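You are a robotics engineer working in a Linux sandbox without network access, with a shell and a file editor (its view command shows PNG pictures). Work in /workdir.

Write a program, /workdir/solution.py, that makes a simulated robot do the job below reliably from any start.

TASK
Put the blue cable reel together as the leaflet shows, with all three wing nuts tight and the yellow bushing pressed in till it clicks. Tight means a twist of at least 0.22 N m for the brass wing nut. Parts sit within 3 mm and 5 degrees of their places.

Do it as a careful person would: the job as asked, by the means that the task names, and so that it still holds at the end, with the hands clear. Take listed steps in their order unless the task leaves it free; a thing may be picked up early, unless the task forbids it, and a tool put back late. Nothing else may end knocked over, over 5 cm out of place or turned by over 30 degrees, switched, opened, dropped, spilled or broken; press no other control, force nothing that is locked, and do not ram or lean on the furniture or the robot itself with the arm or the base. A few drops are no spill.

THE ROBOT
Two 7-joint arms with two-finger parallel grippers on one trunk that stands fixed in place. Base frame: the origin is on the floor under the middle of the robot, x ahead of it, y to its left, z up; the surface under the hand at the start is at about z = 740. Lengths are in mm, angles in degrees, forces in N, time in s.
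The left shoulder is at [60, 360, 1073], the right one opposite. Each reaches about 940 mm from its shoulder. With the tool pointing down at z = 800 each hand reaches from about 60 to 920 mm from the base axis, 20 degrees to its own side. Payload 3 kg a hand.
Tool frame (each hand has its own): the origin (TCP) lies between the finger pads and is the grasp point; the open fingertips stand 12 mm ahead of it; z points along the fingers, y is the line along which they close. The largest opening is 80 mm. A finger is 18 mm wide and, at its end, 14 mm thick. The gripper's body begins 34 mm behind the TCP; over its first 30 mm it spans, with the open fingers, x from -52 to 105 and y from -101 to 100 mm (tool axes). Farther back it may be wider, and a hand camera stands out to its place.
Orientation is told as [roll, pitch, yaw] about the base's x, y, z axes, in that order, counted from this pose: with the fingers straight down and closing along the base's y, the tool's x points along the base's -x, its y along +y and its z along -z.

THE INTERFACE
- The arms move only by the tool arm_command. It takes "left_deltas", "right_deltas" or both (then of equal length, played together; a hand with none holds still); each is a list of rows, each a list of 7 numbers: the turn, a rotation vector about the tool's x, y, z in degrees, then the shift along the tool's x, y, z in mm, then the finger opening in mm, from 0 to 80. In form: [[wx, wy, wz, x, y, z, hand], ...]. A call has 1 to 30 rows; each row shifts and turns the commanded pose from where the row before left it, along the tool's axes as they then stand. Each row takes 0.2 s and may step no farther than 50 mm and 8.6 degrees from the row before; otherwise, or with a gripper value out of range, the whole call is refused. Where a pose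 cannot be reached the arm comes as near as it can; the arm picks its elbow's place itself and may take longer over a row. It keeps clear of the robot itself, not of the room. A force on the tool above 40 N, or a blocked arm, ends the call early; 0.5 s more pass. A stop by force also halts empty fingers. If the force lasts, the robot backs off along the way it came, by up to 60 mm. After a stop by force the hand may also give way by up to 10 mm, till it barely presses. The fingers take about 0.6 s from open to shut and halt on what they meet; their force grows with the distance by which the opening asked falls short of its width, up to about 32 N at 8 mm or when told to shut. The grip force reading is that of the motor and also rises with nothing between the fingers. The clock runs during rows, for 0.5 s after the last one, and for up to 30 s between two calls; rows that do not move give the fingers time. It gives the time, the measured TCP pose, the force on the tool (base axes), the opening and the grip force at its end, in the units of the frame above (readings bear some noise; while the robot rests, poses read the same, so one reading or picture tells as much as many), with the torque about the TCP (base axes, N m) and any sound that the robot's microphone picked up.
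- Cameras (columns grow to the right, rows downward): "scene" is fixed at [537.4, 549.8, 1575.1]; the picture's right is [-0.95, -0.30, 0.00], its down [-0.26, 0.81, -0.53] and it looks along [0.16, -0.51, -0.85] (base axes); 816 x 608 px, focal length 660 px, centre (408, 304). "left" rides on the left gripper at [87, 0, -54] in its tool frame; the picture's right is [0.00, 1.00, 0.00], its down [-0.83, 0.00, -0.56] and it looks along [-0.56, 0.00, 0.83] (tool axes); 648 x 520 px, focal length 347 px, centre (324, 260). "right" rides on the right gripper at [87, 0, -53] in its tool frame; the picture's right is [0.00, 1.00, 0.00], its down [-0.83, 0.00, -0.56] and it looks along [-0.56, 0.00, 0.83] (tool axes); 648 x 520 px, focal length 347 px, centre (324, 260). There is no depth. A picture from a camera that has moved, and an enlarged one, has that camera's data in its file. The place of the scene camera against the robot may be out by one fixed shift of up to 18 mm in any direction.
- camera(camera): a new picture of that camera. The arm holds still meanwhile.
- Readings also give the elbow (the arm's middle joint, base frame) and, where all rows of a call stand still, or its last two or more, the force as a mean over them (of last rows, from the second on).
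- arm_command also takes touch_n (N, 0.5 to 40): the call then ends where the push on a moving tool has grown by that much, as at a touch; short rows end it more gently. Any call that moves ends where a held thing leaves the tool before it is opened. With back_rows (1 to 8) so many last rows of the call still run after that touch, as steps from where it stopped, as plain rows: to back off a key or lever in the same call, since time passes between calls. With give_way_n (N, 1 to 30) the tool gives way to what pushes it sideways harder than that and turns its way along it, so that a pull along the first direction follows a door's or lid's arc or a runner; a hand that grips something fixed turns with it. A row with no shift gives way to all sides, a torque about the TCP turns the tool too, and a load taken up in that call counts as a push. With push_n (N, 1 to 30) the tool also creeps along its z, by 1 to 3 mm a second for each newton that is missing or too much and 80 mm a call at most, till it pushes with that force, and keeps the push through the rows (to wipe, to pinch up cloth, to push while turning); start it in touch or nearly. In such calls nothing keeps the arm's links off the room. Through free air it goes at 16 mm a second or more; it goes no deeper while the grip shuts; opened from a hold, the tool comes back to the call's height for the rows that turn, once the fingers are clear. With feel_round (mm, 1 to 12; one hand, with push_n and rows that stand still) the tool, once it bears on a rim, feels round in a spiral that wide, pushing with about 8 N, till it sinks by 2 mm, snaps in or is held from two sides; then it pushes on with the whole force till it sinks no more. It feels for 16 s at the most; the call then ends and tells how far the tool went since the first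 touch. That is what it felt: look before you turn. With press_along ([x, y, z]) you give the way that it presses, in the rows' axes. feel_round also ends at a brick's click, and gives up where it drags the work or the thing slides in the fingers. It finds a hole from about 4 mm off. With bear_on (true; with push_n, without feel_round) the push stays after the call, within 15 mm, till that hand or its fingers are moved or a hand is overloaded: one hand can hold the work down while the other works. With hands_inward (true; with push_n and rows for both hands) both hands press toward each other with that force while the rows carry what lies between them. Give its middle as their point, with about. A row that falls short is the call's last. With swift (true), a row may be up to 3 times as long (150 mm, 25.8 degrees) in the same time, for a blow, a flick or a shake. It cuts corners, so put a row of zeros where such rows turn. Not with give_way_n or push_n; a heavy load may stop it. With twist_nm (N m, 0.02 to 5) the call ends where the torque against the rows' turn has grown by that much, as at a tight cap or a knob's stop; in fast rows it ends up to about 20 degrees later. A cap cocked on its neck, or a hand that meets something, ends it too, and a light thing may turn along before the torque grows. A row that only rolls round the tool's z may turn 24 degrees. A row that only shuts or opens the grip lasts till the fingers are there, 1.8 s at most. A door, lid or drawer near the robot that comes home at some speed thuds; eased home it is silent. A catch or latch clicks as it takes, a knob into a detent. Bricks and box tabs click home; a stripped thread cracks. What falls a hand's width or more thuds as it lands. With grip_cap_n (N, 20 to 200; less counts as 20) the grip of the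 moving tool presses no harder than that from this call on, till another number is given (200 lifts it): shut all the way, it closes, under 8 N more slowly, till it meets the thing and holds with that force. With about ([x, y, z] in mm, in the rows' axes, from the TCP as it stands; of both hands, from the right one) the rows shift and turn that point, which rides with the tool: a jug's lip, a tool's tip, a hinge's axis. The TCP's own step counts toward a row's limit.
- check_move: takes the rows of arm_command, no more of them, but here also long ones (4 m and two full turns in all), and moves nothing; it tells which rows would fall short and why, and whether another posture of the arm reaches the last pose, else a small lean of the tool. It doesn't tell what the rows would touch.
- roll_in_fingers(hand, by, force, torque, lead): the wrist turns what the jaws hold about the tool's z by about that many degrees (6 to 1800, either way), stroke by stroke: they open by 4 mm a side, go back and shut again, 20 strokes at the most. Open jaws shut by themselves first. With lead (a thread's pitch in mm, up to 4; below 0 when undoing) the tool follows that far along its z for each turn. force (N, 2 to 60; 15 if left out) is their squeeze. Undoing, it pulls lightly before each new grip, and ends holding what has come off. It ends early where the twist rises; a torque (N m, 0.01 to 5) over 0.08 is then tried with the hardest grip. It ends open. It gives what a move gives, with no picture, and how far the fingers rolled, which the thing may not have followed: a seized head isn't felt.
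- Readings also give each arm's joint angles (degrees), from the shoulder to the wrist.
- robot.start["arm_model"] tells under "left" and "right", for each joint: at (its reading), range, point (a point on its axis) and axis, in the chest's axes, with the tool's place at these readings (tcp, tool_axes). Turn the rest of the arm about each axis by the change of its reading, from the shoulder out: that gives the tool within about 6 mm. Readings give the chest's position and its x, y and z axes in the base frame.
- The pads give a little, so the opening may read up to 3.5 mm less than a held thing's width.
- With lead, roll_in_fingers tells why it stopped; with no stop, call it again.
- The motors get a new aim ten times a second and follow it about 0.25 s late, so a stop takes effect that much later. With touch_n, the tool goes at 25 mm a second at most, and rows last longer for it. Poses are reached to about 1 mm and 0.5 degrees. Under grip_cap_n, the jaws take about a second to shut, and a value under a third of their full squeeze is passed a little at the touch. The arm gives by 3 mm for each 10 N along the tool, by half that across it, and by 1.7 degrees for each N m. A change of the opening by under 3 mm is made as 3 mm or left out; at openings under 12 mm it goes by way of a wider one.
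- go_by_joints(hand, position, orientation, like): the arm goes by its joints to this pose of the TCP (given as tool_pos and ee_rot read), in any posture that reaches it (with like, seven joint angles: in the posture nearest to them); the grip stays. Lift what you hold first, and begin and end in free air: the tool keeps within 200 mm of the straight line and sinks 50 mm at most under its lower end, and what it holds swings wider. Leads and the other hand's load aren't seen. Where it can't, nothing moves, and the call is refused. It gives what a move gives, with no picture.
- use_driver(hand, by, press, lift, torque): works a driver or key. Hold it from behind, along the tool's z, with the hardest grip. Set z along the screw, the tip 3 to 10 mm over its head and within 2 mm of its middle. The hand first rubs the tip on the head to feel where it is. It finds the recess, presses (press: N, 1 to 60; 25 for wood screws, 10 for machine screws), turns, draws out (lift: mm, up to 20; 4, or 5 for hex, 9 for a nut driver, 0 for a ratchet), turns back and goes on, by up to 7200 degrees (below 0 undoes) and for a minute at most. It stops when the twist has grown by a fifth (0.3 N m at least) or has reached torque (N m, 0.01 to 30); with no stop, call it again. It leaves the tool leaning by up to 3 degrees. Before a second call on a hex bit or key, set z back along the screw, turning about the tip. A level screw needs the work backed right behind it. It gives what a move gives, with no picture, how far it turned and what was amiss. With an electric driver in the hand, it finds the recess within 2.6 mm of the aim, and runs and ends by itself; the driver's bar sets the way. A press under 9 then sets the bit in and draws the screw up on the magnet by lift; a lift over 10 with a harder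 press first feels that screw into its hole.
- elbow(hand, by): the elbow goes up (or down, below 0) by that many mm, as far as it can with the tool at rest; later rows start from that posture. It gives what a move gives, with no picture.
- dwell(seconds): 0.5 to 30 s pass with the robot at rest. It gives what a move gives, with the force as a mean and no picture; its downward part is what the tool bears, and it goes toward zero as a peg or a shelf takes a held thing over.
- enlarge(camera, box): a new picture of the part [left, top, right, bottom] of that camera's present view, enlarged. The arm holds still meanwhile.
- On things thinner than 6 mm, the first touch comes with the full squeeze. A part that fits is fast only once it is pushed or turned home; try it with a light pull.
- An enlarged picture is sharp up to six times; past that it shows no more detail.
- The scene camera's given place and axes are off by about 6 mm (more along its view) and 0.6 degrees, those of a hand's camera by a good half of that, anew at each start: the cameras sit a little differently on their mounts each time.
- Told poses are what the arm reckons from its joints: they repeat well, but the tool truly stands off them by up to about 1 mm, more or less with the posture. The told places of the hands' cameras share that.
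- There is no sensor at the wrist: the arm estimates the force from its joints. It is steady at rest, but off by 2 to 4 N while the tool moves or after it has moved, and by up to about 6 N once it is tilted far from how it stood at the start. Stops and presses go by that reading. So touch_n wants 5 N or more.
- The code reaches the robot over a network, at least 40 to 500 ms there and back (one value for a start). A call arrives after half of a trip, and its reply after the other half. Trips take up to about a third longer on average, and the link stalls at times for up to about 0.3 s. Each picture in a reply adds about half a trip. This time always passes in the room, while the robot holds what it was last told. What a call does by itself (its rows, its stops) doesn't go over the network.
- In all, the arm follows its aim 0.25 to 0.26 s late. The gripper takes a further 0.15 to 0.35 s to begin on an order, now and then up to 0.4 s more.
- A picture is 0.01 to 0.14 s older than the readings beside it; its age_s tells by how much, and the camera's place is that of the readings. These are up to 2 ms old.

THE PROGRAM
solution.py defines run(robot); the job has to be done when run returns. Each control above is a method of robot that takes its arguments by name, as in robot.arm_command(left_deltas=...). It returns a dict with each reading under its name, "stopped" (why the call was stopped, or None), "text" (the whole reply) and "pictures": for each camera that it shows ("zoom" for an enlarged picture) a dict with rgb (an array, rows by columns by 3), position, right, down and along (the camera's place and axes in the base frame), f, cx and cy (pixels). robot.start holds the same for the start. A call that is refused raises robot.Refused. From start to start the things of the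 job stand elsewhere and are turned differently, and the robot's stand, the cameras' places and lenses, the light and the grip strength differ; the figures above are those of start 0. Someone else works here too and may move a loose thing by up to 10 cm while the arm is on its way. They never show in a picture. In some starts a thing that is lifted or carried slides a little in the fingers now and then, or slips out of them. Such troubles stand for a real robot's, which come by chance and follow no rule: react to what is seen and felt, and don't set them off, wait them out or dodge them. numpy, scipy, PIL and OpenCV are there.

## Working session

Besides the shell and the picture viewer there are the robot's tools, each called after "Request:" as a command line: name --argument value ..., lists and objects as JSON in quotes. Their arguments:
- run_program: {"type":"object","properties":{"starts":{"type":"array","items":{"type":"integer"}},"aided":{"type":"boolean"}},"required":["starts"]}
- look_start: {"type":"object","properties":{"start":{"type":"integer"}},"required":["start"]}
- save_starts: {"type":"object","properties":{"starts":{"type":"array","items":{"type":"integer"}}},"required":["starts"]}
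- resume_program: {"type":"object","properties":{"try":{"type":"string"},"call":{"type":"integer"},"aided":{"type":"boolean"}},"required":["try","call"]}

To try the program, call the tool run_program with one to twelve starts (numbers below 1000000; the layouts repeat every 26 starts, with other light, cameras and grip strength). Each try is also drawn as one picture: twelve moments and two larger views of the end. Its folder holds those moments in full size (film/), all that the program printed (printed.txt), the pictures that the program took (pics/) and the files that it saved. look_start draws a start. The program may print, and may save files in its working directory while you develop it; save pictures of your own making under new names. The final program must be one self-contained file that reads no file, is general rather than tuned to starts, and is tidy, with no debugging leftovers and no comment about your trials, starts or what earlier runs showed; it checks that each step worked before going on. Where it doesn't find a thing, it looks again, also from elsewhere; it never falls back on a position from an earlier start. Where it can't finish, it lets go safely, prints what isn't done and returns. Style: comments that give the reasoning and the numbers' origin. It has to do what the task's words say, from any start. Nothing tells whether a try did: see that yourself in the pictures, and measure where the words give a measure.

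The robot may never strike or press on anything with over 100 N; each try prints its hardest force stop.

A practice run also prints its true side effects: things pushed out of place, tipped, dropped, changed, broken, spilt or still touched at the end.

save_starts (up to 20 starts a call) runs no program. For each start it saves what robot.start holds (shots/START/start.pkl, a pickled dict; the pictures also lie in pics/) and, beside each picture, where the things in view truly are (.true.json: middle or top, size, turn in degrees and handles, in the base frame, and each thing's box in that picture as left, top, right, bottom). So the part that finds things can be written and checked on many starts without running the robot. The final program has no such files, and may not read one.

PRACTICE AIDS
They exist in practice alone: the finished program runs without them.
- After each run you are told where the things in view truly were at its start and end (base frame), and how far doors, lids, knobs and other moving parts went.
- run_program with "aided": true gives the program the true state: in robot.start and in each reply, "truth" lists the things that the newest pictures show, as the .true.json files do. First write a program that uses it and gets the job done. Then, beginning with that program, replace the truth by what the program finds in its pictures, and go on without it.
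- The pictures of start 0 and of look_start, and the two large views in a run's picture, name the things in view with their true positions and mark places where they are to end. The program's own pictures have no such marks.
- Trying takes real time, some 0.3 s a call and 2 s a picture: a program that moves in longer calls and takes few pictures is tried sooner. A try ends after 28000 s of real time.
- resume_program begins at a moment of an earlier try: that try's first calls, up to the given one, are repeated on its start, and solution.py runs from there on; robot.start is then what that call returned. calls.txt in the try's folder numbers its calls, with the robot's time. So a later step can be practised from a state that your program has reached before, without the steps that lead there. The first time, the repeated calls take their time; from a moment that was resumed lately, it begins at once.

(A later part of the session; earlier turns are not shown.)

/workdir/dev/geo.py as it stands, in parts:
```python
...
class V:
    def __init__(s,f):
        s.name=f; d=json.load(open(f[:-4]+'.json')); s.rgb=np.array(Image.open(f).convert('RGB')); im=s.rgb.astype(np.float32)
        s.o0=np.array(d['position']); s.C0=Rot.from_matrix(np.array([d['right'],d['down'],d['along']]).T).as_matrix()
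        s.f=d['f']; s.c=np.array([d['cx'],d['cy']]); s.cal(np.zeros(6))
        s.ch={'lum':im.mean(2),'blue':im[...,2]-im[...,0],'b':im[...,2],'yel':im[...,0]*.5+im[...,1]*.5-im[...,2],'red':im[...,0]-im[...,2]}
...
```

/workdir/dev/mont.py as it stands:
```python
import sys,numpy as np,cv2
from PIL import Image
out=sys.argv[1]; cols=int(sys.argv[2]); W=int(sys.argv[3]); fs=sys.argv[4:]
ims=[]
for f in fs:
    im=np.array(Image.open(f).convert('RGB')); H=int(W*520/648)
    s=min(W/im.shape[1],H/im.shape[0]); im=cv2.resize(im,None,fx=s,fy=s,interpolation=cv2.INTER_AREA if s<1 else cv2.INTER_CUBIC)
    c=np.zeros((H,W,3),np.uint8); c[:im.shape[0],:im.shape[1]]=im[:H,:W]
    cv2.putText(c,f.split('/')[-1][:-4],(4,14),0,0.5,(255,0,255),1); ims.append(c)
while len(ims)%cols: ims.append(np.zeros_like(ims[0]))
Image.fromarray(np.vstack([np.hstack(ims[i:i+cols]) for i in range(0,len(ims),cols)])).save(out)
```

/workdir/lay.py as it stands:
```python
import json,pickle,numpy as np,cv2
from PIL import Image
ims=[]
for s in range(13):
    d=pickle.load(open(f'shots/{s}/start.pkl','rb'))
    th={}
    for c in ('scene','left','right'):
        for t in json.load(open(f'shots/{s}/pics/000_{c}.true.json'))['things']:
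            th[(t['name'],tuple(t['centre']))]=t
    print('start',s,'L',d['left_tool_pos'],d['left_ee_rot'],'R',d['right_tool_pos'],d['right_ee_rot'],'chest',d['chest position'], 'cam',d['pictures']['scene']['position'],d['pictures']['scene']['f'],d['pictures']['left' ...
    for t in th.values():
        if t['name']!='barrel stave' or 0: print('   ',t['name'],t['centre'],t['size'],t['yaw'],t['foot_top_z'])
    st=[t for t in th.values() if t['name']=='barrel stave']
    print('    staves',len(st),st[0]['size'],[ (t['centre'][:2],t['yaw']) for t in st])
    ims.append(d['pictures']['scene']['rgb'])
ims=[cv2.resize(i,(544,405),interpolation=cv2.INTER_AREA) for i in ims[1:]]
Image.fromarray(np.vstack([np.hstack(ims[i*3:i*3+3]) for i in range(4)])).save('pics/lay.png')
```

View /workdir/start0/pics/000_scene.png

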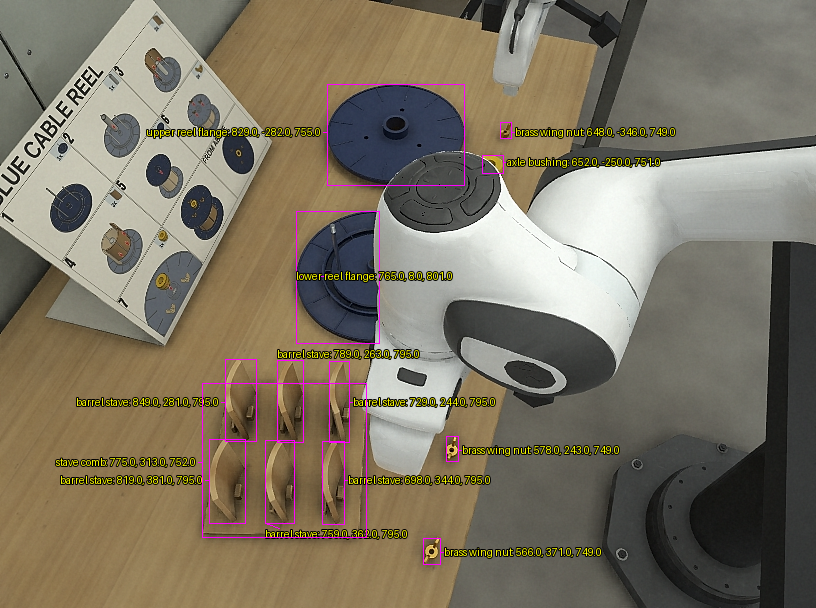

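```bash
cd /workdir; python3 lay.py | cut -c1-260 | head -60; ls runs/007_start0/pics | head -100; ls runs/006_start0/pics runs/003_start0/pics| grep png
```

```text
start 0 L [602.4, 280.1, 992.4] [0.1, 0.1, -0.1] R [623.5, -187.2, 1018.3] [0.0, -0.1, 0.0] chest [0.0, -0.0, 1072.9] cam [ 537.4  549.8 1575.1] 660.3 346.6 346.6
    lower reel flange [765.0, 8.0, 801.0] [240.0, 240.0, 122.0] -101.0 [740.0, 862.0]
    axle tube [620.0, 215.0, 785.0] [32.0, 32.0, 91.0] -95.0 [740.0, 831.0]
    upper reel flange [829.0, -282.0, 755.0] [240.0, 240.0, 31.0] -84.0 [740.0, 771.0]
    axle bushing [652.0, -250.0, 751.0] [42.0, 42.0, 22.0] -75.0 [740.0, 762.0]
    brass wing nut [578.0, 243.0, 749.0] [34.0, 15.0, 19.0] -91.0 [740.0, 759.0]
    brass wing nut [566.0, 371.0, 749.0] [34.0, 15.0, 19.0] -105.0 [740.0, 759.0]
    brass wing nut [648.0, -346.0, 749.0] [34.0, 15.0, 19.0] -108.0 [740.0, 759.0]
    stave comb [775.0, 313.0, 752.0] [200.0, 190.0, 24.0] -73.0 [740.0, 764.0]
    staves 6 [71.0, 15.0, 95.0] [([698.0, 344.0], -73.0), ([759.0, 362.0], -73.0), ([819.0, 381.0], -73.0), ([729.0, 244.0], -73.0), ([789.0, 263.0], -73.0), ([849.0, 281.0], -73.0)]
start 1 L [458.5, 290.1, 1050.6] [-0.1, 0.0, 0.1] R [504.1, -190.9, 1001.9] [0.0, 0.0, 0.0] chest [0.1, 0.1, 1073.0] cam [ 579.6 -548.7 1585.2] 526.4 346.6 346.6
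    lower reel flange [788.0, 23.0, 801.0] [240.0, 240.0, 122.0] -102.0 [740.0, 862.0]
    axle tube [585.0, 104.0, 785.0] [32.0, 32.0, 91.0] -72.0 [740.0, 831.0]
    upper reel flange [820.0, -291.0, 755.0] [240.0, 240.0, 31.0] -90.0 [740.0, 771.0]
    axle bushing [654.0, -192.0, 751.0] [42.0, 42.0, 22.0] -116.0 [740.0, 762.0]
    brass wing nut [568.0, 273.0, 749.0] [34.0, 15.0, 19.0] -126.0 [740.0, 759.0]
    brass wing nut [590.0, 346.0, 749.0] [34.0, 15.0, 19.0] -87.0 [740.0, 759.0]
    brass wing nut [556.0, -160.0, 749.0] [34.0, 15.0, 19.0] -87.0 [740.0, 759.0]
    stave comb [785.0, 329.0, 752.0] [200.0, 190.0, 24.0] -90.0 [740.0, 764.0]
    staves 6 [71.0, 15.0, 95.0] [([720.0, 381.0], -90.0), ([783.0, 381.0], -90.0), ([846.0, 381.0], -90.0), ([720.0, 277.0], -90.0), ([783.0, 277.0], -90.0), ([846.0, 277.0], -90.0)]
start 2 L [342.8, 670.6, 985.3] [0.0, 0.0, -0.1] R [520.9, -135.5, 1054.9] [0.0, 0.0, 0.0] chest [0.1, -0.0, 1072.8] cam [ 237.6  726.3 1694. ] 835.2 346.6 346.6
    lower reel flange [725.0, 18.0, 801.0] [240.0, 240.0, 122.0] -98.0 [740.0, 862.0]
    axle tube [642.0, 225.0, 785.0] [32.0, 32.0, 91.0] -107.0 [740.0, 831.0]
    upper reel flange [824.0, -306.0, 755.0] [240.0, 240.0, 31.0] -80.0 [740.0, 771.0]
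    axle bushing [600.0, -175.0, 751.0] [42.0, 42.0, 22.0] -75.0 [740.0, 762.0]
    brass wing nut [653.0, 289.0, 749.0] [34.0, 15.0, 19.0] -73.0 [740.0, 759.0]
    brass wing nut [599.0, 307.0, 749.0] [34.0, 15.0, 19.0] -105.0 [740.0, 759.0]
    brass wing nut [644.0, -234.0, 749.0] [34.0, 15.0, 19.0] -109.0 [740.0, 759.0]
    staves 6 [71.0, 15.0, 95.0] [([733.0, 374.0], -70.0), ([792.0, 396.0], -70.0), ([851.0, 418.0], -70.0), ([770.0, 276.0], -70.0), ([829.0, 298.0], -70.0), ([888.0, 320.0], -70.0)]
start 3 L [448.8, 736.3, 986.3] [0.0, 0.0, 0.0] R [547.8, -162.3, 1065.7] [0.0, 0.0, 0.0] chest [-0.0, 0.0, 1073.0] cam [ 246.6  674.4 1739.2] 835.2 346.6 346.6
    lower reel flange [710.0, 10.0, 801.0] [240.0, 240.0, 122.0] -108.0 [740.0, 862.0]
    axle tube [601.0, 231.0, 785.0] [32.0, 32.0, 91.0] -94.0 [740.0, 831.0]
    upper reel flange [812.0, -316.0, 755.0] [240.0, 240.0, 31.0] -83.0 [740.0, 771.0]
    axle bushing [576.0, -189.0, 751.0] [42.0, 42.0, 22.0] -75.0 [740.0, 762.0]
    brass wing nut [567.0, 290.0, 749.0] [34.0, 15.0, 19.0] -72.0 [740.0, 759.0]
    brass wing nut [593.0, 365.0, 749.0] [34.0, 15.0, 19.0] -80.0 [740.0, 759.0]
    brass wing nut [610.0, -319.0, 749.0] [34.0, 15.0, 19.0] -129.0 [740.0, 759.0]
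    staves 6 [71.0, 15.0, 95.0] [([732.0, 370.0], -107.0), ([793.0, 352.0], -107.0), ([853.0, 334.0], -107.0), ([702.0, 271.0], -107.0), ([762.0, 253.0], -107.0), ([823.0, 234.0], -107.0)]
start 4 L [353.5, 659.9, 1019.2] [0.0, 0.0, -0.1] R [536.9, -160.2, 1060.8] [0.0, 0.0, 0.0] chest [0.1, -0.1, 1073.2] cam [ 420.5  731.4 1744.2] 835.2 346.6 346.6
    lower reel flange [724.0, 18.0, 801.0] [240.0, 240.0, 122.0] -106.0 [740.0, 862.0]
    axle tube [596.0, 207.0, 785.0] [32.0, 32.0, 91.0] -86.0 [740.0, 831.0]
    upper reel flange [783.0, -286.0, 755.0] [240.0, 240.0, 31.0] -89.0 [740.0, 771.0]
    axle bushing [594.0, -177.0, 751.0] [42.0, 42.0, 22.0] -65.0 [740.0, 762.0]
    brass wing nut [645.0, 218.0, 749.0] [34.0, 15.0, 19.0] -120.0 [740.0, 759.0]
    brass wing nut [638.0, 282.0, 749.0] [34.0, 15.0, 19.0] -72.0 [740.0, 759.0]
    brass wing nut [622.0, -308.0, 749.0] [34.0, 15.0, 19.0] -111.0 [740.0, 759.0]
    staves 6 [71.0, 15.0, 95.0] [([723.0, 373.0], -88.0), ([786.0, 376.0], -88.0), ([849.0, 378.0], -88.0), ([728.0, 269.0], -88.0), ([791.0, 272.0], -88.0), ([854.0, 274.0], -88.0)]
start 5 L [445.6, 739.9, 986.6] [0.0, 0.0, 0.0] R [541.4, -221.1, 985.6] [0.0, 0.0, -0.1] chest [-0.1, 0.1, 1073.1] cam [ 278.6  680.2 1746.8] 822.8 346.6 346.6
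    lower reel flange [729.0, 15.0, 801.0] [240.0, 240.0, 122.0] -104.0 [740.0, 862.0]
    axle tube [597.0, 211.0, 785.0] [32.0, 32.0, 91.0] -109.0 [740.0, 831.0]
    upper reel flange [798.0, -290.0, 755.0] [240.0, 240.0, 31.0] -91.0 [740.0, 771.0]
    axle bushing [608.0, -175.0, 751.0] [42.0, 42.0, 22.0] -80.0 [740.0, 762.0]
    brass wing nut [576.0, 270.0, 749.0] [34.0, 15.0, 19.0] -87.0 [740.0, 759.0]
    brass wing nut [570.0, 382.0, 749.0] [34.0, 15.0, 19.0] -122.0 [740.0, 759.0]
    brass wing nut [573.0, -303.0, 749.0] [34.0, 15.0, 19.0] -96.0 [740.0, 759.0]
    staves 6 [71.0, 15.0, 95.0] [([788.0, 400.0], -124.0), ([840.0, 365.0], -124.0), ([893.0, 329.0], -124.0), ([730.0, 314.0], -124.0), ([782.0, 278.0], -124.0), ([834.0, 243.0], -124.0)]
start 6 L [575.9, 283.1, 989.5] [0.0, -0.1, 0.0] R [506.4, -123.6, 1011.9] [0.0, 0.0, -0.1] chest [-0.1, 0.0, 1072.9] cam [ 529.3 -488.7 1560. ] 557.9 346.6 346.6
    lower reel flange [752.0, 43.0, 801.0] [240.0, 240.0, 122.0] -90.0 [740.0, 862.0]
    axle tube [581.0, 97.0, 785.0] [32.0, 32.0, 91.0] -104.0 [740.0, 831.0]
    upper reel flange [803.0, -218.0, 755.0] [240.0, 240.0, 31.0] -91.0 [740.0, 771.0]
000_left.json
000_left.png
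000_right.json
000_right.png
000_scene.json
000_scene.png
011_left.json
011_left.png
013_left.json
013_left.png
026_left.json
026_left.png
038_left.json
038_left.png
043_left.json
043_left.png
054_left.json
054_left.png
059_left.json
059_left.png
071_left.json
071_left.png
076_left.json
076_left.png
087_left.json
087_left.png
092_left.json
092_left.png
104_left.json
104_left.png
109_left.json
109_left.png
120_left.json
120_left.png
124_left.json
124_left.png
128_left.json
128_left.png
131_right.json
131_right.png
135_right.json
135_right.png
137_right.json
137_right.png
141_right.json
141_right.png
142_zoom.json
142_zoom.png
143_zoom.json
143_zoom.png
144_zoom.json
144_zoom.png
146_scene.json
146_scene.png
149_right.json
149_right.png
150_zoom.json
150_zoom.png
151_zoom.json
151_zoom.png
153_right.json
153_right.png
157_right.json
157_right.png
000_left.png
000_right.png
000_scene.png
005_left.png
008_left.png
009_zoom.png
012_left.png
013_zoom.png
014_zoom.png
017_left.png
019_zoom.png
021_left.png
022_zoom.png
026_left.png
027_zoom.png
031_right.png
032_zoom.png
034_right.png
035_zoom.png
000_left.png
000_right.png
000_scene.png
011_left.png
014_left.png
016_left.png
017_zoom.png
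020_left.png
021_zoom.png
024_left.png
025_zoom.png
029_left.png
030_zoom.png
035_left.png
039_left.png
040_zoom.png
046_left.png
047_zoom.png
051_left.png
052_zoom.png
057_left.png
061_left.png
062_zoom.png
068_left.png
069_zoom.png
073_left.png
074_zoom.png
079_left.png
083_left.png
084_zoom.png
090_left.png
091_zoom.png
095_left.png
096_zoom.png
101_left.png
105_left.png
106_zoom.png
112_left.png
113_zoom.png
116_left.png
118_zoom.png
122_left.png
126_left.png
127_zoom.png
133_left.png
134_zoom.png
139_left.png
140_zoom.png
144_left.png
148_left.png
149_zoom.png
154_left.png
156_zoom.png
159_left.png
160_zoom.png
165_left.png
168_left.png
```

```bash
cd /workdir; python3 dev/mont.py pics/m.png 3 500 shots/0/pics/000_left.png shots/0/pics/000_right.png shots/5/pics/000_left.png shots/5/pics/000_right.png shots/6/pics/000_left.png shots/6/pics/000_right.png
```

```text
(no output)
```

View /workdir/pics/m.png

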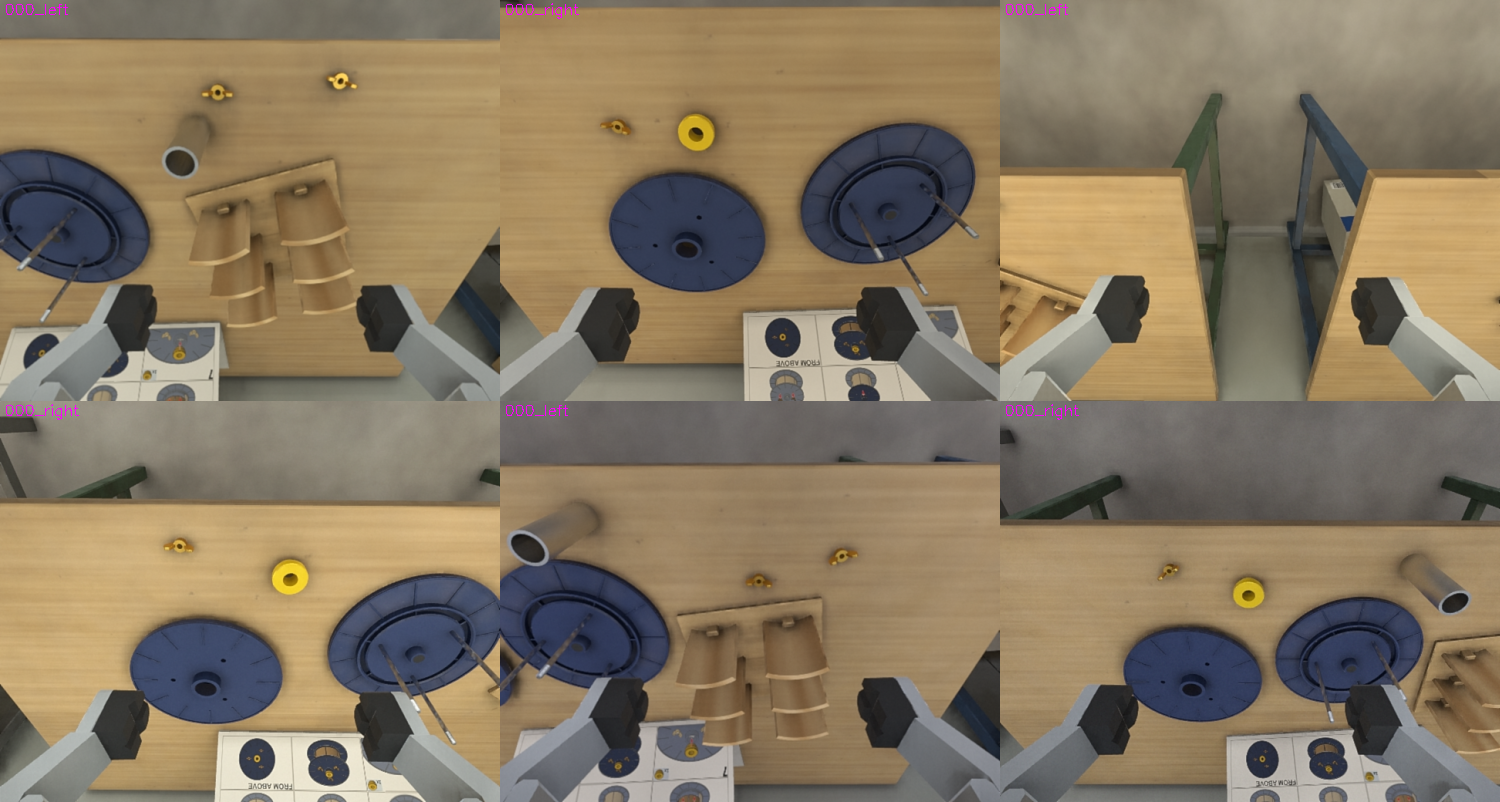

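```bash
cd /workdir; P=runs/006_start0/pics; python3 dev/mont.py pics/m.png 3 600 $P/011_left.png $P/016_left.png $P/020_left.png $P/024_left.png $P/035_left.png $P/039_left.png $P/046_left.png $P/051_left.png $P/149_zoom.png
```

```text
(no output)
```

View /workdir/pics/m.png

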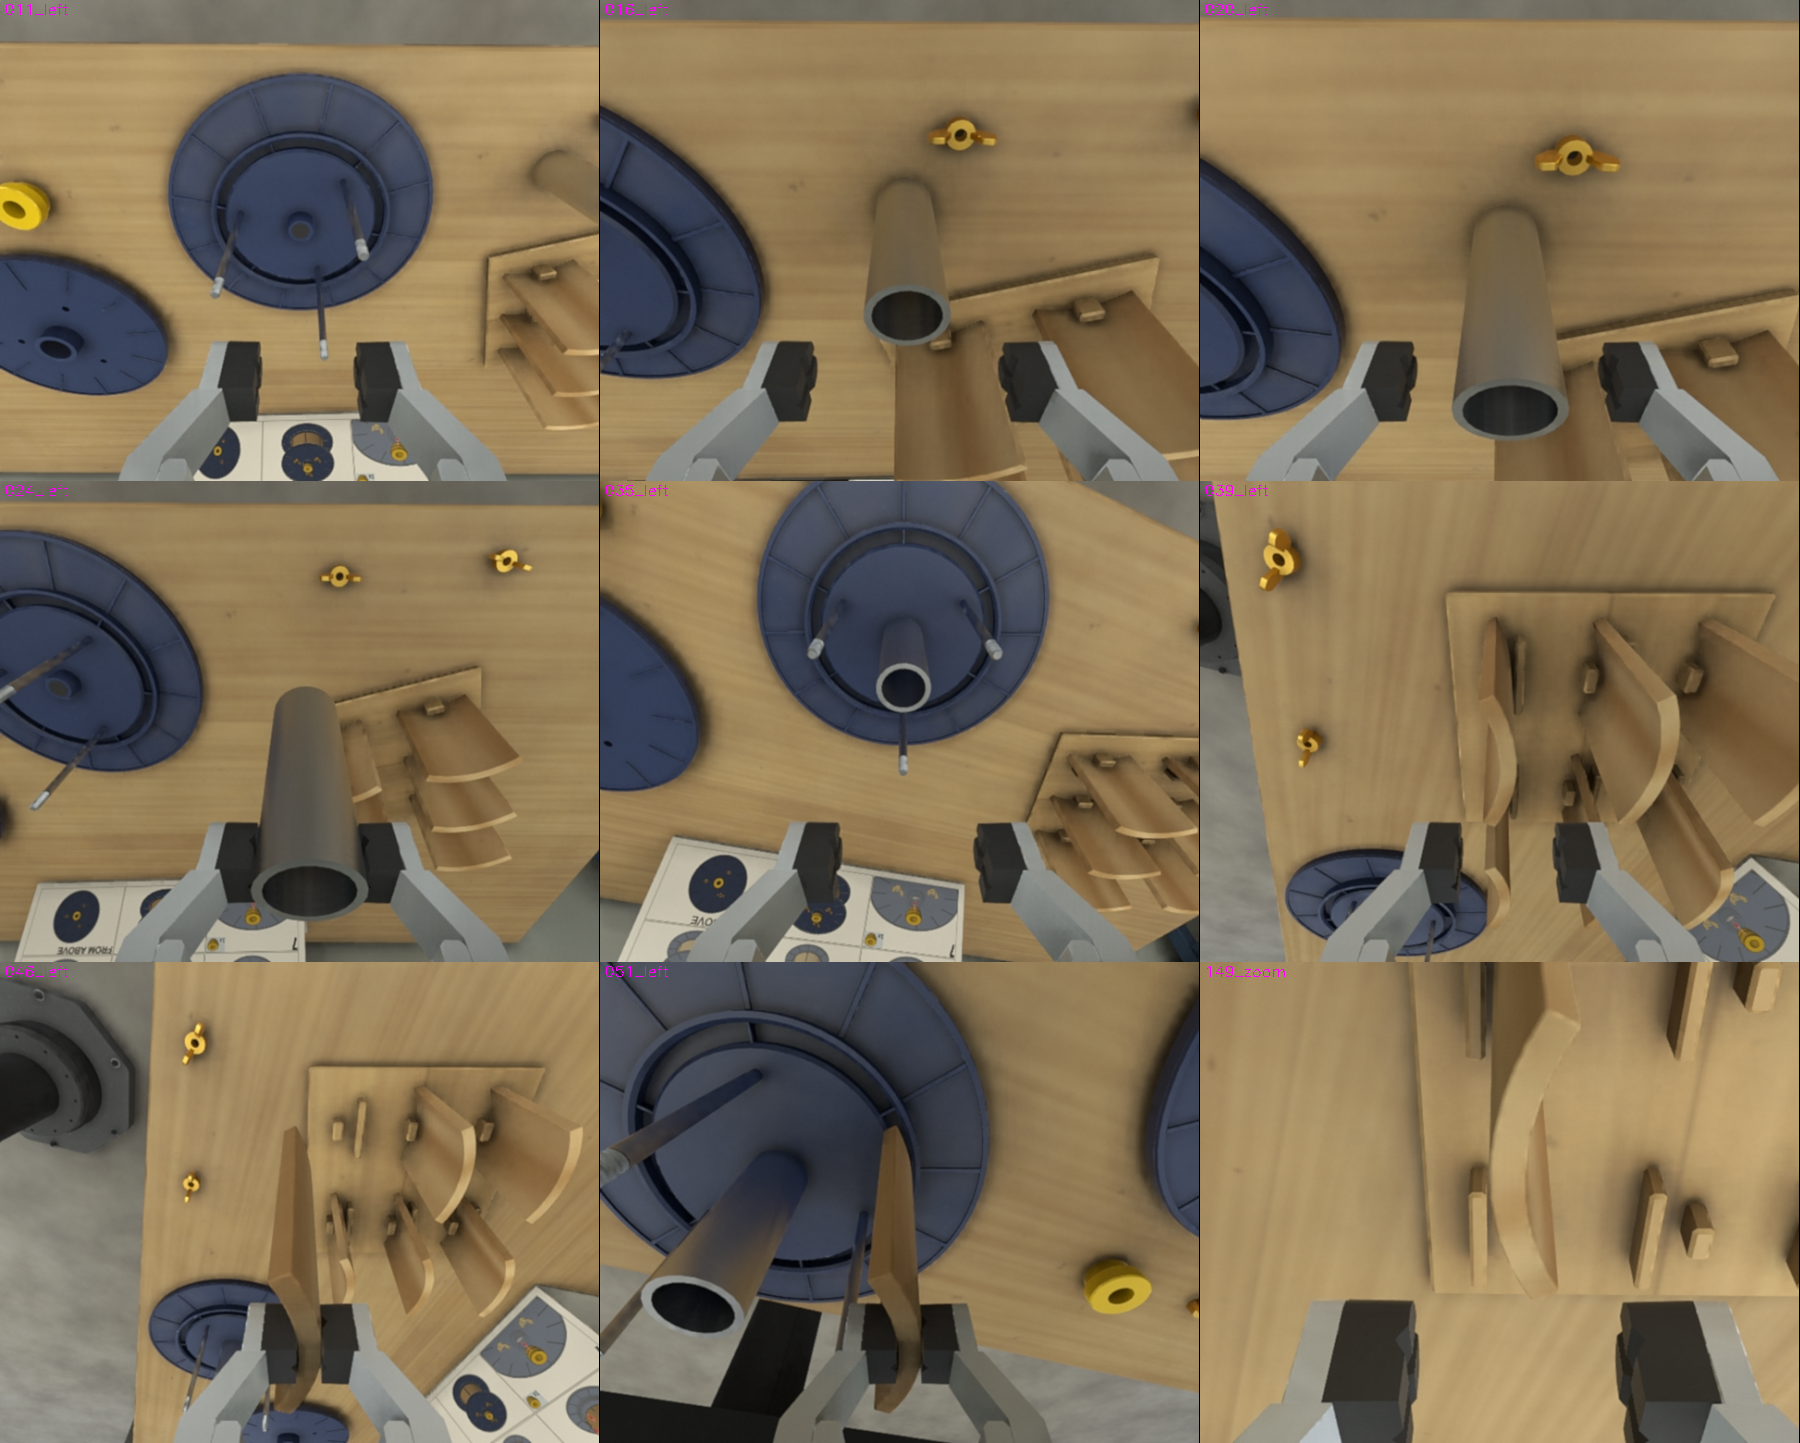

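```bash
mkdir -p /workdir/src && cd /workdir && cat > src/a_geometry.py <<'EOF'
"""Puts the blue cable reel together in the leaflet's order: axle tube, three staves, the other
three staves, upper flange, three wing nuts, bushing.

Parts are found with the hand cameras, by fitting models of their edges to the pictures. Each one
is looked at just before it is gripped and again in the fingers, is set down by touch, and is
checked in its place. Lengths are in mm, angles in degrees, forces in N and torques in N m. Poses
are 4 x 4 matrices in the base frame.
"""
import itertools

import cv2
import numpy as np
from numpy.linalg import inv, norm
from scipy.ndimage import gaussian_filter1d, maximum_filter
from scipy.spatial.transform import Rotation

TABLE = 740.0                               # height of the work surface, as the task gives it
DOWN = np.diag([-1.0, 1.0, -1.0, 1.0])      # the tool at orientation [0, 0, 0]
FINGERTIP = 13.3                            # ahead of the TCP, measured by touching the table


class Stuck(Exception):
    """A step could not be done, retries included."""


# ---------------------------------------------------------------- poses

def nudge(x=0.0, y=0.0, z=0.0, rx=0.0, ry=0.0, rz=0.0):
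    """The pose made of a shift and a rotation vector."""
    pose = np.eye(4)
    pose[:3, :3] = Rotation.from_rotvec([rx, ry, rz], degrees=True).as_matrix()
    pose[:3, 3] = x, y, z
    return pose


def upright(place, z, yaw=0.0):
    return nudge(place[0], place[1], z, rz=yaw)


def at_height(pose, z):
    return nudge(z=z - pose[2, 3]) @ pose


def apply(pose, points):
    return points @ pose[:3, :3].T + pose[:3, 3]


def unit(angle):
    """Level unit vectors at these headings."""
    angle = np.radians(angle)
    return np.stack([np.cos(angle), np.sin(angle), 0 * angle], -1)


def heading(vector):
    return np.degrees(np.arctan2(vector[1], vector[0]))


def wrap(angle, period=360.0):
    return (angle + period / 2) % period - period / 2


def turn_of(pose):
    return Rotation.from_matrix(pose[:3, :3]).as_rotvec(degrees=True)


def tilt(pose):
    """Angle between a pose's z and the vertical, whichever way it points."""
    return np.degrees(np.arccos(min(abs(pose[2, 2]), 1.0)))


def apart(a, b):
    """Level distance between two poses."""
    return norm(a[:2, 3] - b[:2, 3])


def grid(span, step, axes=np.eye(3)[:2]):
    """Shifts on a square grid along two axes."""
    ticks = np.arange(-(span // step), span // step + 1) * step
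    return np.array(list(itertools.product(ticks, ticks))) @ axes


EOF
cat > src/b_parts.py <<'EOF'
# ---------------------------------------------------------------- the parts' shapes
# Sizes were measured in close pictures of the parts. Each part's frame has its origin in the
# middle of its foot and z up. An edge is an array with one row for each sample: point, tangent,
# outward direction, and the mix of red, green and blue that is higher inside than outside.

BLUE = np.array([-1.0, 0.0, 1.0])
YELLOW = np.array([0.5, 0.5, -1.0])
PALE = np.array([0.0, 0.0, 1.0])            # bare steel has more blue than wood or the flanges
LIGHT = np.full(3, 0.5)
ANY = np.zeros(3)                           # for edges whose contrast depends on the background
UP = np.array([0.0, 0.0, 1.0])


def edge(points, tangents, outward, tint):
    return np.hstack(np.broadcast_arrays(np.reshape(points, (-1, 3)), tangents, outward, tint))


def arc(radius, z, angles, tint, centre=0.0):
    return edge(centre + radius * unit(angles) + z * UP, unit(angles + 90), unit(angles), tint)


def line(start, end, count, outward, tint):
    start, end = np.asarray(start, float), np.asarray(end, float)
    points = start + np.outer((np.arange(count) + 0.5) / count, end - start)
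    return edge(points, (end - start) / norm(end - start), outward, tint)


def around(count):
    return np.arange(count) * 360.0 / count


def facing(eye, radius, count, centre=0.0):
    """Headings round an upright cylinder: those that face the eye, and the others."""
    angles = around(count)
    near = unit(angles) @ (eye - centre) > radius
    return angles[near], angles[~near]


def flanks(eye, radius, low, high, count, tint, centre=0.0):
    """The two outlines of an upright cylinder as the eye sees it."""
    offset = (eye - centre)[:2]
    spread = np.degrees(np.arccos(radius / max(norm(offset), radius)))
    sides = unit(heading(offset) + np.array([-spread, spread]))
    return np.vstack([line(centre + radius * side + low * UP, centre + radius * side + high * UP,
                           count, side, tint) for side in sides])


def in_ring(points, inner, outer, low, high, centre=(0.0, 0.0)):
    radius = np.hypot(points[..., 0] - centre[0], points[..., 1] - centre[1])
    return (radius >= inner) & (radius < outer) & (points[..., 2] > low) & (points[..., 2] < high)


class Rod:
    """A tie rod of the lower flange. Its last 15 mm are bright thread with a tapered tip."""
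    name, radius, height = "tie rod", 3.0, 122.0

    @staticmethod
    def edges(eye, centre=np.zeros(3)):
        towards = heading(eye - centre)
        return np.vstack([flanks(eye, 3, 112, 119, 6, PALE, centre),
                          arc(2, 122, towards + np.linspace(130, 230, 6), PALE, centre)])

    @staticmethod
    def solid(points):
        return in_ring(points, 0, 3, 0, 120)


class LowerFlange:
    """Its x points at one of the three rods; the six staves' slots lie 30 degrees off the rods."""
    name, radius, height = "lower flange", 120.0, 122.0
    rods = 54 * unit(around(3))

    @classmethod
    def edges(cls, eye):
        towards = heading(eye)
        return np.vstack([
            arc(120, 8.2, facing(eye, 120, 72)[1], BLUE),
            arc(75.7, 14, around(60) + 3, -PALE),                           # the dark groove
            arc(65.7, 16.7, towards + np.linspace(75, 285, 30), PALE),
            arc(7.8, 30, around(12), -BLUE),                                # the spigot's dark end
            *[Rod.edges(eye, rod) for rod in cls.rods],
            *[arc(3, 107, heading(eye - rod) + np.linspace(-30, 30, 3), PALE, rod) for rod in cls.rods]])

    @classmethod
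    def solid(cls, points):
        rods = np.any([Rod.solid(points - rod) for rod in cls.rods], 0)
        return rods | in_ring(points, 0, 120, 0, 8) | in_ring(points, 0, 12, 0, 27)


class UpperFlange:
    """Its x points at one of the three holes."""
    name, radius, height = "upper flange", 120.0, 31.0

    @staticmethod
    def edges(eye):
        return np.vstack([
            arc(120, 16.5, facing(eye, 120, 90)[1], BLUE),
            arc(17, 31, around(30), -PALE),                                 # the collar's bore
            arc(22.6, 31, heading(eye) + np.linspace(-55, 55, 12), PALE),
            *[arc(4, 15, around(12), -PALE, rod) for rod in LowerFlange.rods]])

    @staticmethod
    def solid(points):
        return in_ring(points, 17, 120, 8, 15) | in_ring(points, 17, 22.6, 0, 31)


class Tube:
    name, radius, height = "axle tube", 16.0, 91.0
    crown = np.vstack([arc(16, 91, around(30), PALE), arc(13, 91, around(30), -PALE)])

    @classmethod
    def edges(cls, eye):
        return np.vstack([cls.crown, flanks(eye, 16, 10, 85, 12, ANY),
                          arc(16, 0, heading(eye) + np.linspace(-60, 60, 12), ANY)])

    @staticmethod
    def solid(points):
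        return in_ring(points, 13, 16, 0, 91)


class Stave:
    """A sector of the barrel. Its origin is in the middle of the wall and its x points outward."""
    name, radius, height = "stave", 36.0, 95.0
    axis = np.array([-71.5, 0.0, 0.0])
    inner, outer, half = 68.0, 75.0, 28.25
    crown = np.vstack([arc(outer, 95, np.linspace(-27, 27, 20), LIGHT, axis),
                       arc(inner, 95, np.linspace(-27, 27, 20), -LIGHT, axis)])

    @classmethod
    def edges(cls, eye):
        angles = np.linspace(-26, 26, 18)
        found = [arc(radius, z, angles[::step], ANY, cls.axis)
                 for radius in (cls.inner, cls.outer) for z, step in ((95, 1), (0, 2))]
        for sign in (-1, 1):
            along = unit(sign * (cls.half + 90))
            a, b = (cls.axis + radius * unit(sign * cls.half) for radius in (cls.inner, cls.outer))
            found += [line(a + z * UP, b + z * UP, 5, along, ANY) for z in (0, 95)]
            found += [line(corner + 5 * UP, corner + 95 * UP, 12, along, ANY) for corner in (a, b)]
        back = flanks(eye, cls.outer, 5, 95, 12, ANY, cls.axis)
        return np.vstack([*found, back[back[:, 6] > np.cos(np.radians(cls.half))]])

    @classmethod
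    def solid(cls, points):
        points = points - cls.axis
        return (in_ring(points, cls.inner, cls.outer, 0, 95)
                & (abs(points[..., 1]) < points[..., 0] * np.tan(np.radians(cls.half))))


class Nut:
    """Its x runs along the wings."""
    name, radius, height = "wing nut", 17.0, 19.0
    wing = np.array([(7.5, 2.0), (11.8, 2.5), (16.9, 10.7), (17.1, 15.5), (16.1, 18.6), (10.0, 18.4),
                     (5.7, 8.0)])           # outline of a wing: distance from the axis, height

    @classmethod
    def edges(cls, eye):
        near, far = facing(eye, 7.5, 24)
        found = [arc(3.35, 8.1, around(14), -LIGHT), arc(7.5, 0, near, YELLOW), arc(7.5, 8.1, far, YELLOW),
                 flanks(eye, 7.5, 1, 7, 3, YELLOW)]
        for end, side in itertools.product((-1, 1), repeat=2):
            corners = np.array([(end * x, side * 1.7, z) for x, z in cls.wing[1:]])
            for a, b in zip(corners, corners[1:]):
                outward = end * np.cross([0, 1, 0], b - a) / norm(b - a)
                # An edge is part of the outline where just one of its two faces is seen.
                rim_seen, face_seen = outward @ (eye - a) > 0, side * (eye - a)[1] > 0
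                if rim_seen != face_seen:
                    found.append(line(a, b, int(norm(b - a) / 2) + 1,
                                      [0, side, 0] if rim_seen else outward, YELLOW))
        return np.vstack(found)

    @staticmethod
    def solid(points):
        x, y, z = np.moveaxis(abs(points), -1, 0)
        wings = (y < 1.7) & (x < 17) & (x > 2.5 + 0.41 * z) & (z > 1.6 * x - 16.4) & (z < 18.5)
        return wings & (points[..., 2] > 2) | in_ring(points, 3.35, 7.5, 0, 8.1)


class Bushing:
    name, radius, height = "bushing", 21.0, 22.0

    @staticmethod
    def edges(eye):
        return np.vstack([arc(9, 22, around(24), -LIGHT), arc(20, 22, facing(eye, 20, 40)[1], YELLOW),
                          arc(15.6, 0, heading(eye) + np.linspace(-45, 45, 10), YELLOW),
                          flanks(eye, 21, 13, 20, 4, YELLOW)])

    @staticmethod
    def solid(points):
        return in_ring(points, 9, 15.6, 0, 22) | in_ring(points, 9, 21, 11.7, 21)


def in_hand(points, opening, margin=0.0):
    """Which points of the tool's frame lie in the fingers, their slanting links or the body."""
    x, z = points[..., 0], points[..., 2]
    y = abs(points[..., 1]) - opening / 2
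    fingers = ((abs(x) < 10 + margin) & (z < FINGERTIP + margin) & (y > -margin)
               & (y < 15 + margin + 1.2 * np.maximum(-z - 2, 0)) & (y > 1.2 * (-z - 18) - margin))
    body = (x > -52 - margin) & (x < 105 + margin) & (abs(points[..., 1]) < 101 + margin)
    return np.where(z < -34 + margin, body, fingers)


EOF
cat > src/c_vision.py <<'EOF'
# ---------------------------------------------------------------- seeing

class View:
    """One picture of a hand camera, with the hand's state when it was taken."""

    def __init__(self, picture, arm):
        self.arm, self.tool, self.opening = arm, arm.pose, arm.width
        self.told = nudge(*picture["position"])
        axes = np.transpose([picture["right"], picture["down"], picture["along"]])
        self.told[:3, :3] = Rotation.from_matrix(axes).as_matrix()
        self.focal = picture["f"]
        self.centre = np.array([picture["cx"], picture["cy"]]) - 0.5
        self.rgb = np.asarray(picture["rgb"], np.float32) * arm.gains
        self.slopes = {}

    @property
    def pose(self):
        return self.told @ self.arm.mount

    def pixels(self, points):
        """Where points of the camera's frame appear."""
        return points[..., :2] / np.maximum(points[..., 2:], 1.0) * self.focal + self.centre

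    def on_plane(self, pixels, z):
        rays = np.append((pixels - self.centre) / self.focal, np.ones((len(pixels), 1)), 1) @ self.pose[:3, :3].T
        return self.pose[:3, 3] + rays * (z - self.pose[2, 3]) / np.minimum(rays[:, 2:], -1e-3)

    def project(self, to_camera, edges):
        """Pixels of edge samples, and the edges' outward normals in the picture."""
        at, ahead, outside = (self.pixels(apply(to_camera, edges[:, :3] + 0.1 * step))
                              for step in (0, edges[:, 3:6], edges[:, 6:9]))
        normals = (ahead - at) @ [[0, 1], [-1, 0]]
        normals *= np.where(np.sum(normals * (outside - at), 1, keepdims=True) < 0, -1, 1)
        return at, normals / (norm(normals, axis=1, keepdims=True) + 1e-9)

    def inside(self, pixels, border):
        return np.all((pixels > border) & (pixels < np.array(self.rgb.shape[1::-1]) - 1 - border), -1)

    def visible_edges(self, part, pose, others=()):
        """The part's edge samples that neither it, the fingers nor the other parts hide."""
        eye = apply(inv(pose), self.pose[:3, 3])
        edges = part.edges(eye)
        edges = edges[self.inside(self.pixels(apply(inv(self.pose) @ pose, edges[:, :3])), 4)]
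        sight = eye - edges[:, :3]
        length = norm(sight, axis=1)[:, None]
        # Lines of sight are sampled up to 45 mm short of the lens, where the hand's own body begins.
        steps = np.minimum(np.arange(1.5, 300, 1.5), length - 45) / length
        rays = edges[:, None, :3] + sight[:, None] * steps[..., None]
        hidden = part.solid(rays)
        in_tool = apply(inv(self.tool) @ pose, rays)
        hidden |= in_hand(in_tool, self.opening, 1.0) & (in_tool[..., 2] > -33)
        for other, other_pose in others:
            hidden |= other.solid(apply(inv(other_pose) @ pose, rays))
        return edges[~hidden.any(1)]

    def sample(self, image, pixels):
        pixels = pixels.astype(np.float32)
        return cv2.remap(image, pixels[..., 0], pixels[..., 1], cv2.INTER_LINEAR, borderMode=cv2.BORDER_REPLICATE)

    def slope(self, blur):
        """Colour gradients along columns and rows, per pixel."""
        if blur not in self.slopes:
            smooth = cv2.GaussianBlur(self.rgb, (0, 0), blur)
            self.slopes[blur] = np.gradient(smooth, axis=(1, 0))
        return self.slopes[blur]

    def match(self, to_camera, edges, reach):
        """For each sample the best edge within reach (pixels): its place, normal and strength."""
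        at, normals = self.project(to_camera, edges)
        steps = np.arange(-reach - 2.5, reach + 2.6, 0.5)
        across = at[:, None] + normals[:, None] * steps[:, None]
        along = (normals @ [[0, 1], [-1, 0]])[:, None]
        profile = np.mean([self.sample(self.rgb, across + k * along) for k in (-2, -1, 0, 1, 2)], 0)
        strength = contrast(2 * gaussian_filter1d(profile, 1.6, axis=1, order=1), edges[:, None, 9:])[:, 4:-4]
        before, middle, after = strength[:, :-2], strength[:, 1:-1], strength[:, 2:]
        peaks = np.where((middle >= before) & (middle > after), np.maximum(middle, 0), 0)
        best = np.arange(len(at)), np.argmax(np.sqrt(peaks) / (1 + (steps[5:-5] / reach) ** 2), 1)
        a, b, c = before[best], middle[best], after[best]
        offset = steps[5:-5][best[1]] + np.clip(0.25 * (a - c) / np.minimum(a - 2 * b + c, -1e-6), -0.5, 0.5)
        return at + normals * offset[:, None], normals, peaks[best]


FAINT = 1.5     # grey levels per pixel: about the steepest slope that grain and wood figure make


def contrast(slopes, tints):
    """How well outward colour slopes suit the edges' tints."""
    return np.where(tints.any(-1), -np.sum(slopes * tints, -1), norm(slopes, axis=-1))


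def search(part, view, seeds, shifts, others=()):
    """Of all seed poses moved by all shifts, the one whose edges lie best on the picture's."""
    camera = inv(view.pose)
    best, best_score = seeds[0], -np.inf
    # The blur is matched to the grid's pitch, so that no edge falls between two tries.
    pitch = norm(shifts[1] - shifts[0]) * view.focal / norm((camera @ seeds[0])[:3, 3] + camera[:3, :3] @ UP * part.height / 2)
    blur = float(np.clip(round(pitch) / 2, 1, 5))
    by_column, by_row = view.slope(blur)
    for seed in seeds:
        edges = view.visible_edges(part, seed, others)
        if len(edges) < 8:
            continue
        normals = view.project(camera @ seed, edges)[1]
        pixels = view.pixels(apply(camera @ seed, edges[:, :3]) + (shifts @ camera[:3, :3].T)[:, None])
        slopes = view.sample(by_column, pixels) * normals[:, :1] + view.sample(by_row, pixels) * normals[:, 1:]
        along = view.sample(by_column, pixels) * normals[:, 1:] - view.sample(by_row, pixels) * normals[:, :1]
        strength = contrast(slopes, edges[:, 9:]) - np.where(edges[:, 9:].any(1), 0, norm(along, axis=-1))
        scores = np.mean(strength / (abs(strength) + norm(along, axis=-1) + 4 * FAINT / blur), 1)
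        if scores.max() > best_score:
            best, best_score = nudge(*shifts[scores.argmax()]) @ seed, scores.max()
    return best


def solve(views, edge_sets, to_camera, sigma, reaches=(6, 4, 3, 2, 2)):
    """Robust least squares: the parameters that lay the edges on the pictures.

    to_camera(parameters, i) is the part's pose in the camera of view i, and sigma tells how far
    each parameter may be from zero. Also returns the share of samples that met an edge.
    """
    sigma = np.maximum(sigma, 1e-3)
    values = np.zeros(len(sigma))
    used = [i for i, edges in enumerate(edge_sets) if len(edges)]
    if sum(map(len, edge_sets)) < 8:
        return values, 0.0
    for reach in reaches:
        matches = {i: views[i].match(to_camera(values, i), edge_sets[i], reach) for i in used}
        strength = np.concatenate([matches[i][2] for i in used])

        def misses(trial):
            return np.concatenate([np.sum((views[i].pixels(apply(to_camera(trial, i), edge_sets[i][:, :3]))
                                           - matches[i][0]) * matches[i][1], 1) for i in used])

        start = misses(values)
        jacobian = np.transpose([(misses(values + 0.01 * axis) - start) / 0.01 for axis in np.eye(len(sigma))])
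        step = np.zeros(len(sigma))
        for _ in range(8):
            weights = strength / (strength + 2 * FAINT) / (1 + ((start + jacobian @ step) * 3 / reach) ** 2) ** 2
            step = -np.linalg.solve(jacobian.T @ (jacobian * weights[:, None]) + np.diag(sigma ** -2.0),
                                    jacobian.T @ (weights * start) + values / sigma ** 2)
        values = values + step
    return values, np.mean((abs(misses(values)) < 1.2) & (strength > FAINT))


def fit(part, views, pose, sigma, others=(), frame=None):
    """Refines a pose. sigma: its freedom along and about the axes of frame (the part's own if none)."""
    frame = pose if frame is None else frame
    cameras = [inv(view.pose) @ frame for view in views]
    local = inv(frame) @ pose
    values, share = solve(views, [view.visible_edges(part, pose, others) for view in views],
                          lambda trial, i: cameras[i] @ nudge(*trial) @ local, sigma)
    return frame @ nudge(*values) @ local, share


EOF
cat > dev/off.py <<'EOF'
import sys,json,glob,pickle,time
from PIL import Image
exec(''.join(open(f).read() for f in sorted(glob.glob('/workdir/src/[a-c]*.py'))))
np.set_printoptions(precision=2,suppress=True,linewidth=200)
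CAM=np.eye(4); CAM[:3,:3]=Rotation.from_matrix(np.array([[0,1,0],[-.829,0,-.559],[-.559,0,.829]]).T).as_matrix(); CAM[:3,3]=87,0,-53.5
class FA:
    def __init__(s): s.mount=np.eye(4); s.gains=np.ones(3,np.float32); s.pose=None; s.width=80
def load(f,arm,w=80):
    d=json.load(open(f[:-4]+'.json')); d['rgb']=np.array(Image.open(f).convert('RGB')); arm.width=w
    v=View(d,arm); v.tool=v.told@inv(CAM); v.name=f; return v
def overlay(v,items,S=1.0,others=()):
    im=cv2.resize(np.clip(v.rgb,0,255).astype(np.uint8),None,fx=S,fy=S,interpolation=cv2.INTER_CUBIC)
    for j,(part,pose) in enumerate(items):
        E=v.visible_edges(part,pose,others)
        if not len(E): continue
        T=inv(v.pose)@pose; at=v.project(T,E)[0]; m,n,s=v.match(T,E,2); ok=(norm(m-at,axis=1)<1.2)&(s>FAINT)
        for q,o in zip((at+.5)*S-.5,ok): cv2.circle(im,(int(q[0]*16),int(q[1]*16)),16,(0,255,0) if o else (255,0,0),-1,cv2.LINE_AA,4)
    return im
def sheet(ims,cols,out='/workdir/pics/m.png'):
    ims=list(ims)
    while len(ims)%cols: ims.append(0*ims[0])
    Image.fromarray(np.vstack([np.hstack(ims[i:i+cols]) for i in range(0,len(ims),cols)])).save(out)
def desc(T): return 'xyz %s yaw %.1f tilt %.1f'%(T[:3,3],heading(T[:3,0]),tilt(T))
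EOF
grep -n "camera\|enlarge" runs/006_start0/calls.txt | head -5; head -c 1500 runs/006_start0/printed.txt; cat runs/006_start0/pics/051_left.json
cat > dev/t2.py <<'EOF'
exec(open('/workdir/dev/off.py').read())
A=FA(); P='runs/006_start0/pics/'
ims=[]
for n,w in (('016',60),('024',32),('039',30),('046',7)):
    v=load(P+n+'_left.png',A,w)
    px=np.stack(np.meshgrid(np.arange(648),np.arange(520)),-1).reshape(-1,2)
    rays=np.append((px-v.centre)/v.focal,np.ones((len(px),1)),1)
    m=np.zeros(len(px),bool)
    for d in np.arange(45,130,1.):
        q=apply(CAM,rays*d); m|=in_hand(q,w,1)&(q[:,2]>-33)
    im=v.rgb.astype(np.uint8); cs,_=cv2.findContours(m.reshape(520,648).astype(np.uint8),0,1); cv2.drawContours(im,cs,-1,(255,0,0),1); ims.append(im)
sheet(ims,2)
EOF
python3 dev/t2.py
```

```text
9:9 17.3 s camera
11:11 19.4 s camera
13:13 21.3 s camera
14:14 21.7 s enlarge
16:16 23.6 s camera
r go at [ 520.5 -419.4  999.7] [0.0, -0.1, 0.0] err [ 0.5  0.6 -0.3] f [0.3 0.8 0.3] m [-0.05, 0.07, 0.0] w 80.1 0.2 q7 -6.4 t 2.6 
l go at [724.2  42.9 910.1] [0.0, 0.0, 0.1] err [-0.  -0.5  0.1] f [ 0.5 -0.6 -0.7] m [0.16, 0.02, -0.17] w 29.7 0.0 q7 28.7 t 5.1 
l go at [723.7  43.2 839.6] [0.0, 0.0, 0.1] err [-0.5 -0.2 -0.4] f [ 1.  -1.2 -0.1] m [0.24, 0.2, -0.03] w 29.7 0.1 q7 29.0 t 7.0 
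l go at [723.7  43.4 839.7] [0.0, 0.0, 0.1] err [-0.5 -0.  -0.3] f [ 1.1 -0.4  0.2] m [0.18, 0.31, -0.04] w 5.6 31.4 q7 29.0 t 8.4 
l go at [624.3  33.  840. ] [0.2, 0.2, 0.1] err [ 0.1 -0.4  0. ] f [ 0.1 -0.9 -0.3] m [0.3, -0.02, -0.08] w 5.6 32.2 q7 34.6 t 12.3 
l go at [624.3  33.3 839.5] [0.1, 0.1, 0.1] err [ 0.1 -0.1 -0.5] f [ 1.8 -0.8  0.3] m [0.16, 0.25, -0.1] w 30.4 0.0 q7 34.5 t 14.4 
l go at [624.1  33.7 939.8] [0.1, 0.1, 0.1] err [-0.1  0.3 -0.2] f [ 0.9 -0.3  0. ] m [0.14, -0.09, 0.02] w 30.4 0.1 q7 33.3 t 15.7 
l go at [606.2  -0.3 951.4] [0.1, 0.1, 0.1] err [-0.2 -0.3 -0.4] f [ 0.2 -0.6 -0.4] m [0.13, -0.02, -0.19] w 30.4 0.1 q7 36.9 t 17.1 
{'name': 'lower reel flange', 'centre': [667.0, -2.0, 801.0], 'size': [240.0, 240.0, 122.0], 'yaw': -101.0, 'tilt': 0, 'foot_top_z': [740.0, 862.0]}
l go at [619.5 215.2 932.7] [-0.1, 0.1, 0.0] err [-0.5  0.2 -0.3] f [ 0.5 -2.1 -0.6] m [0.31, -0.07, -0.07] w 60.5 0.0 q7 15.5 t 19.2 
l go at [619.6 215.  857.6] [0.1, 0.1, 0.0] err [-0.4  0.  -0.4] f [-0.2 -1.1 -0.3] m [0.26, -0.11, -0.01] w 60.5 0.1 q7 16.6 t 21.1 
l go at [619.7 214.5 82{"position": [771.7, -40.3, 914.7], "right": [0.3307, -0.9438, 0.0], "down": [-0.7819, -0.2739, 0.5601], "along": [-0.5285, -0.1852, -0.8285], "f": 346.6, "cx": 324.0, "cy": 260.0, "age_s": 0.12}
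```

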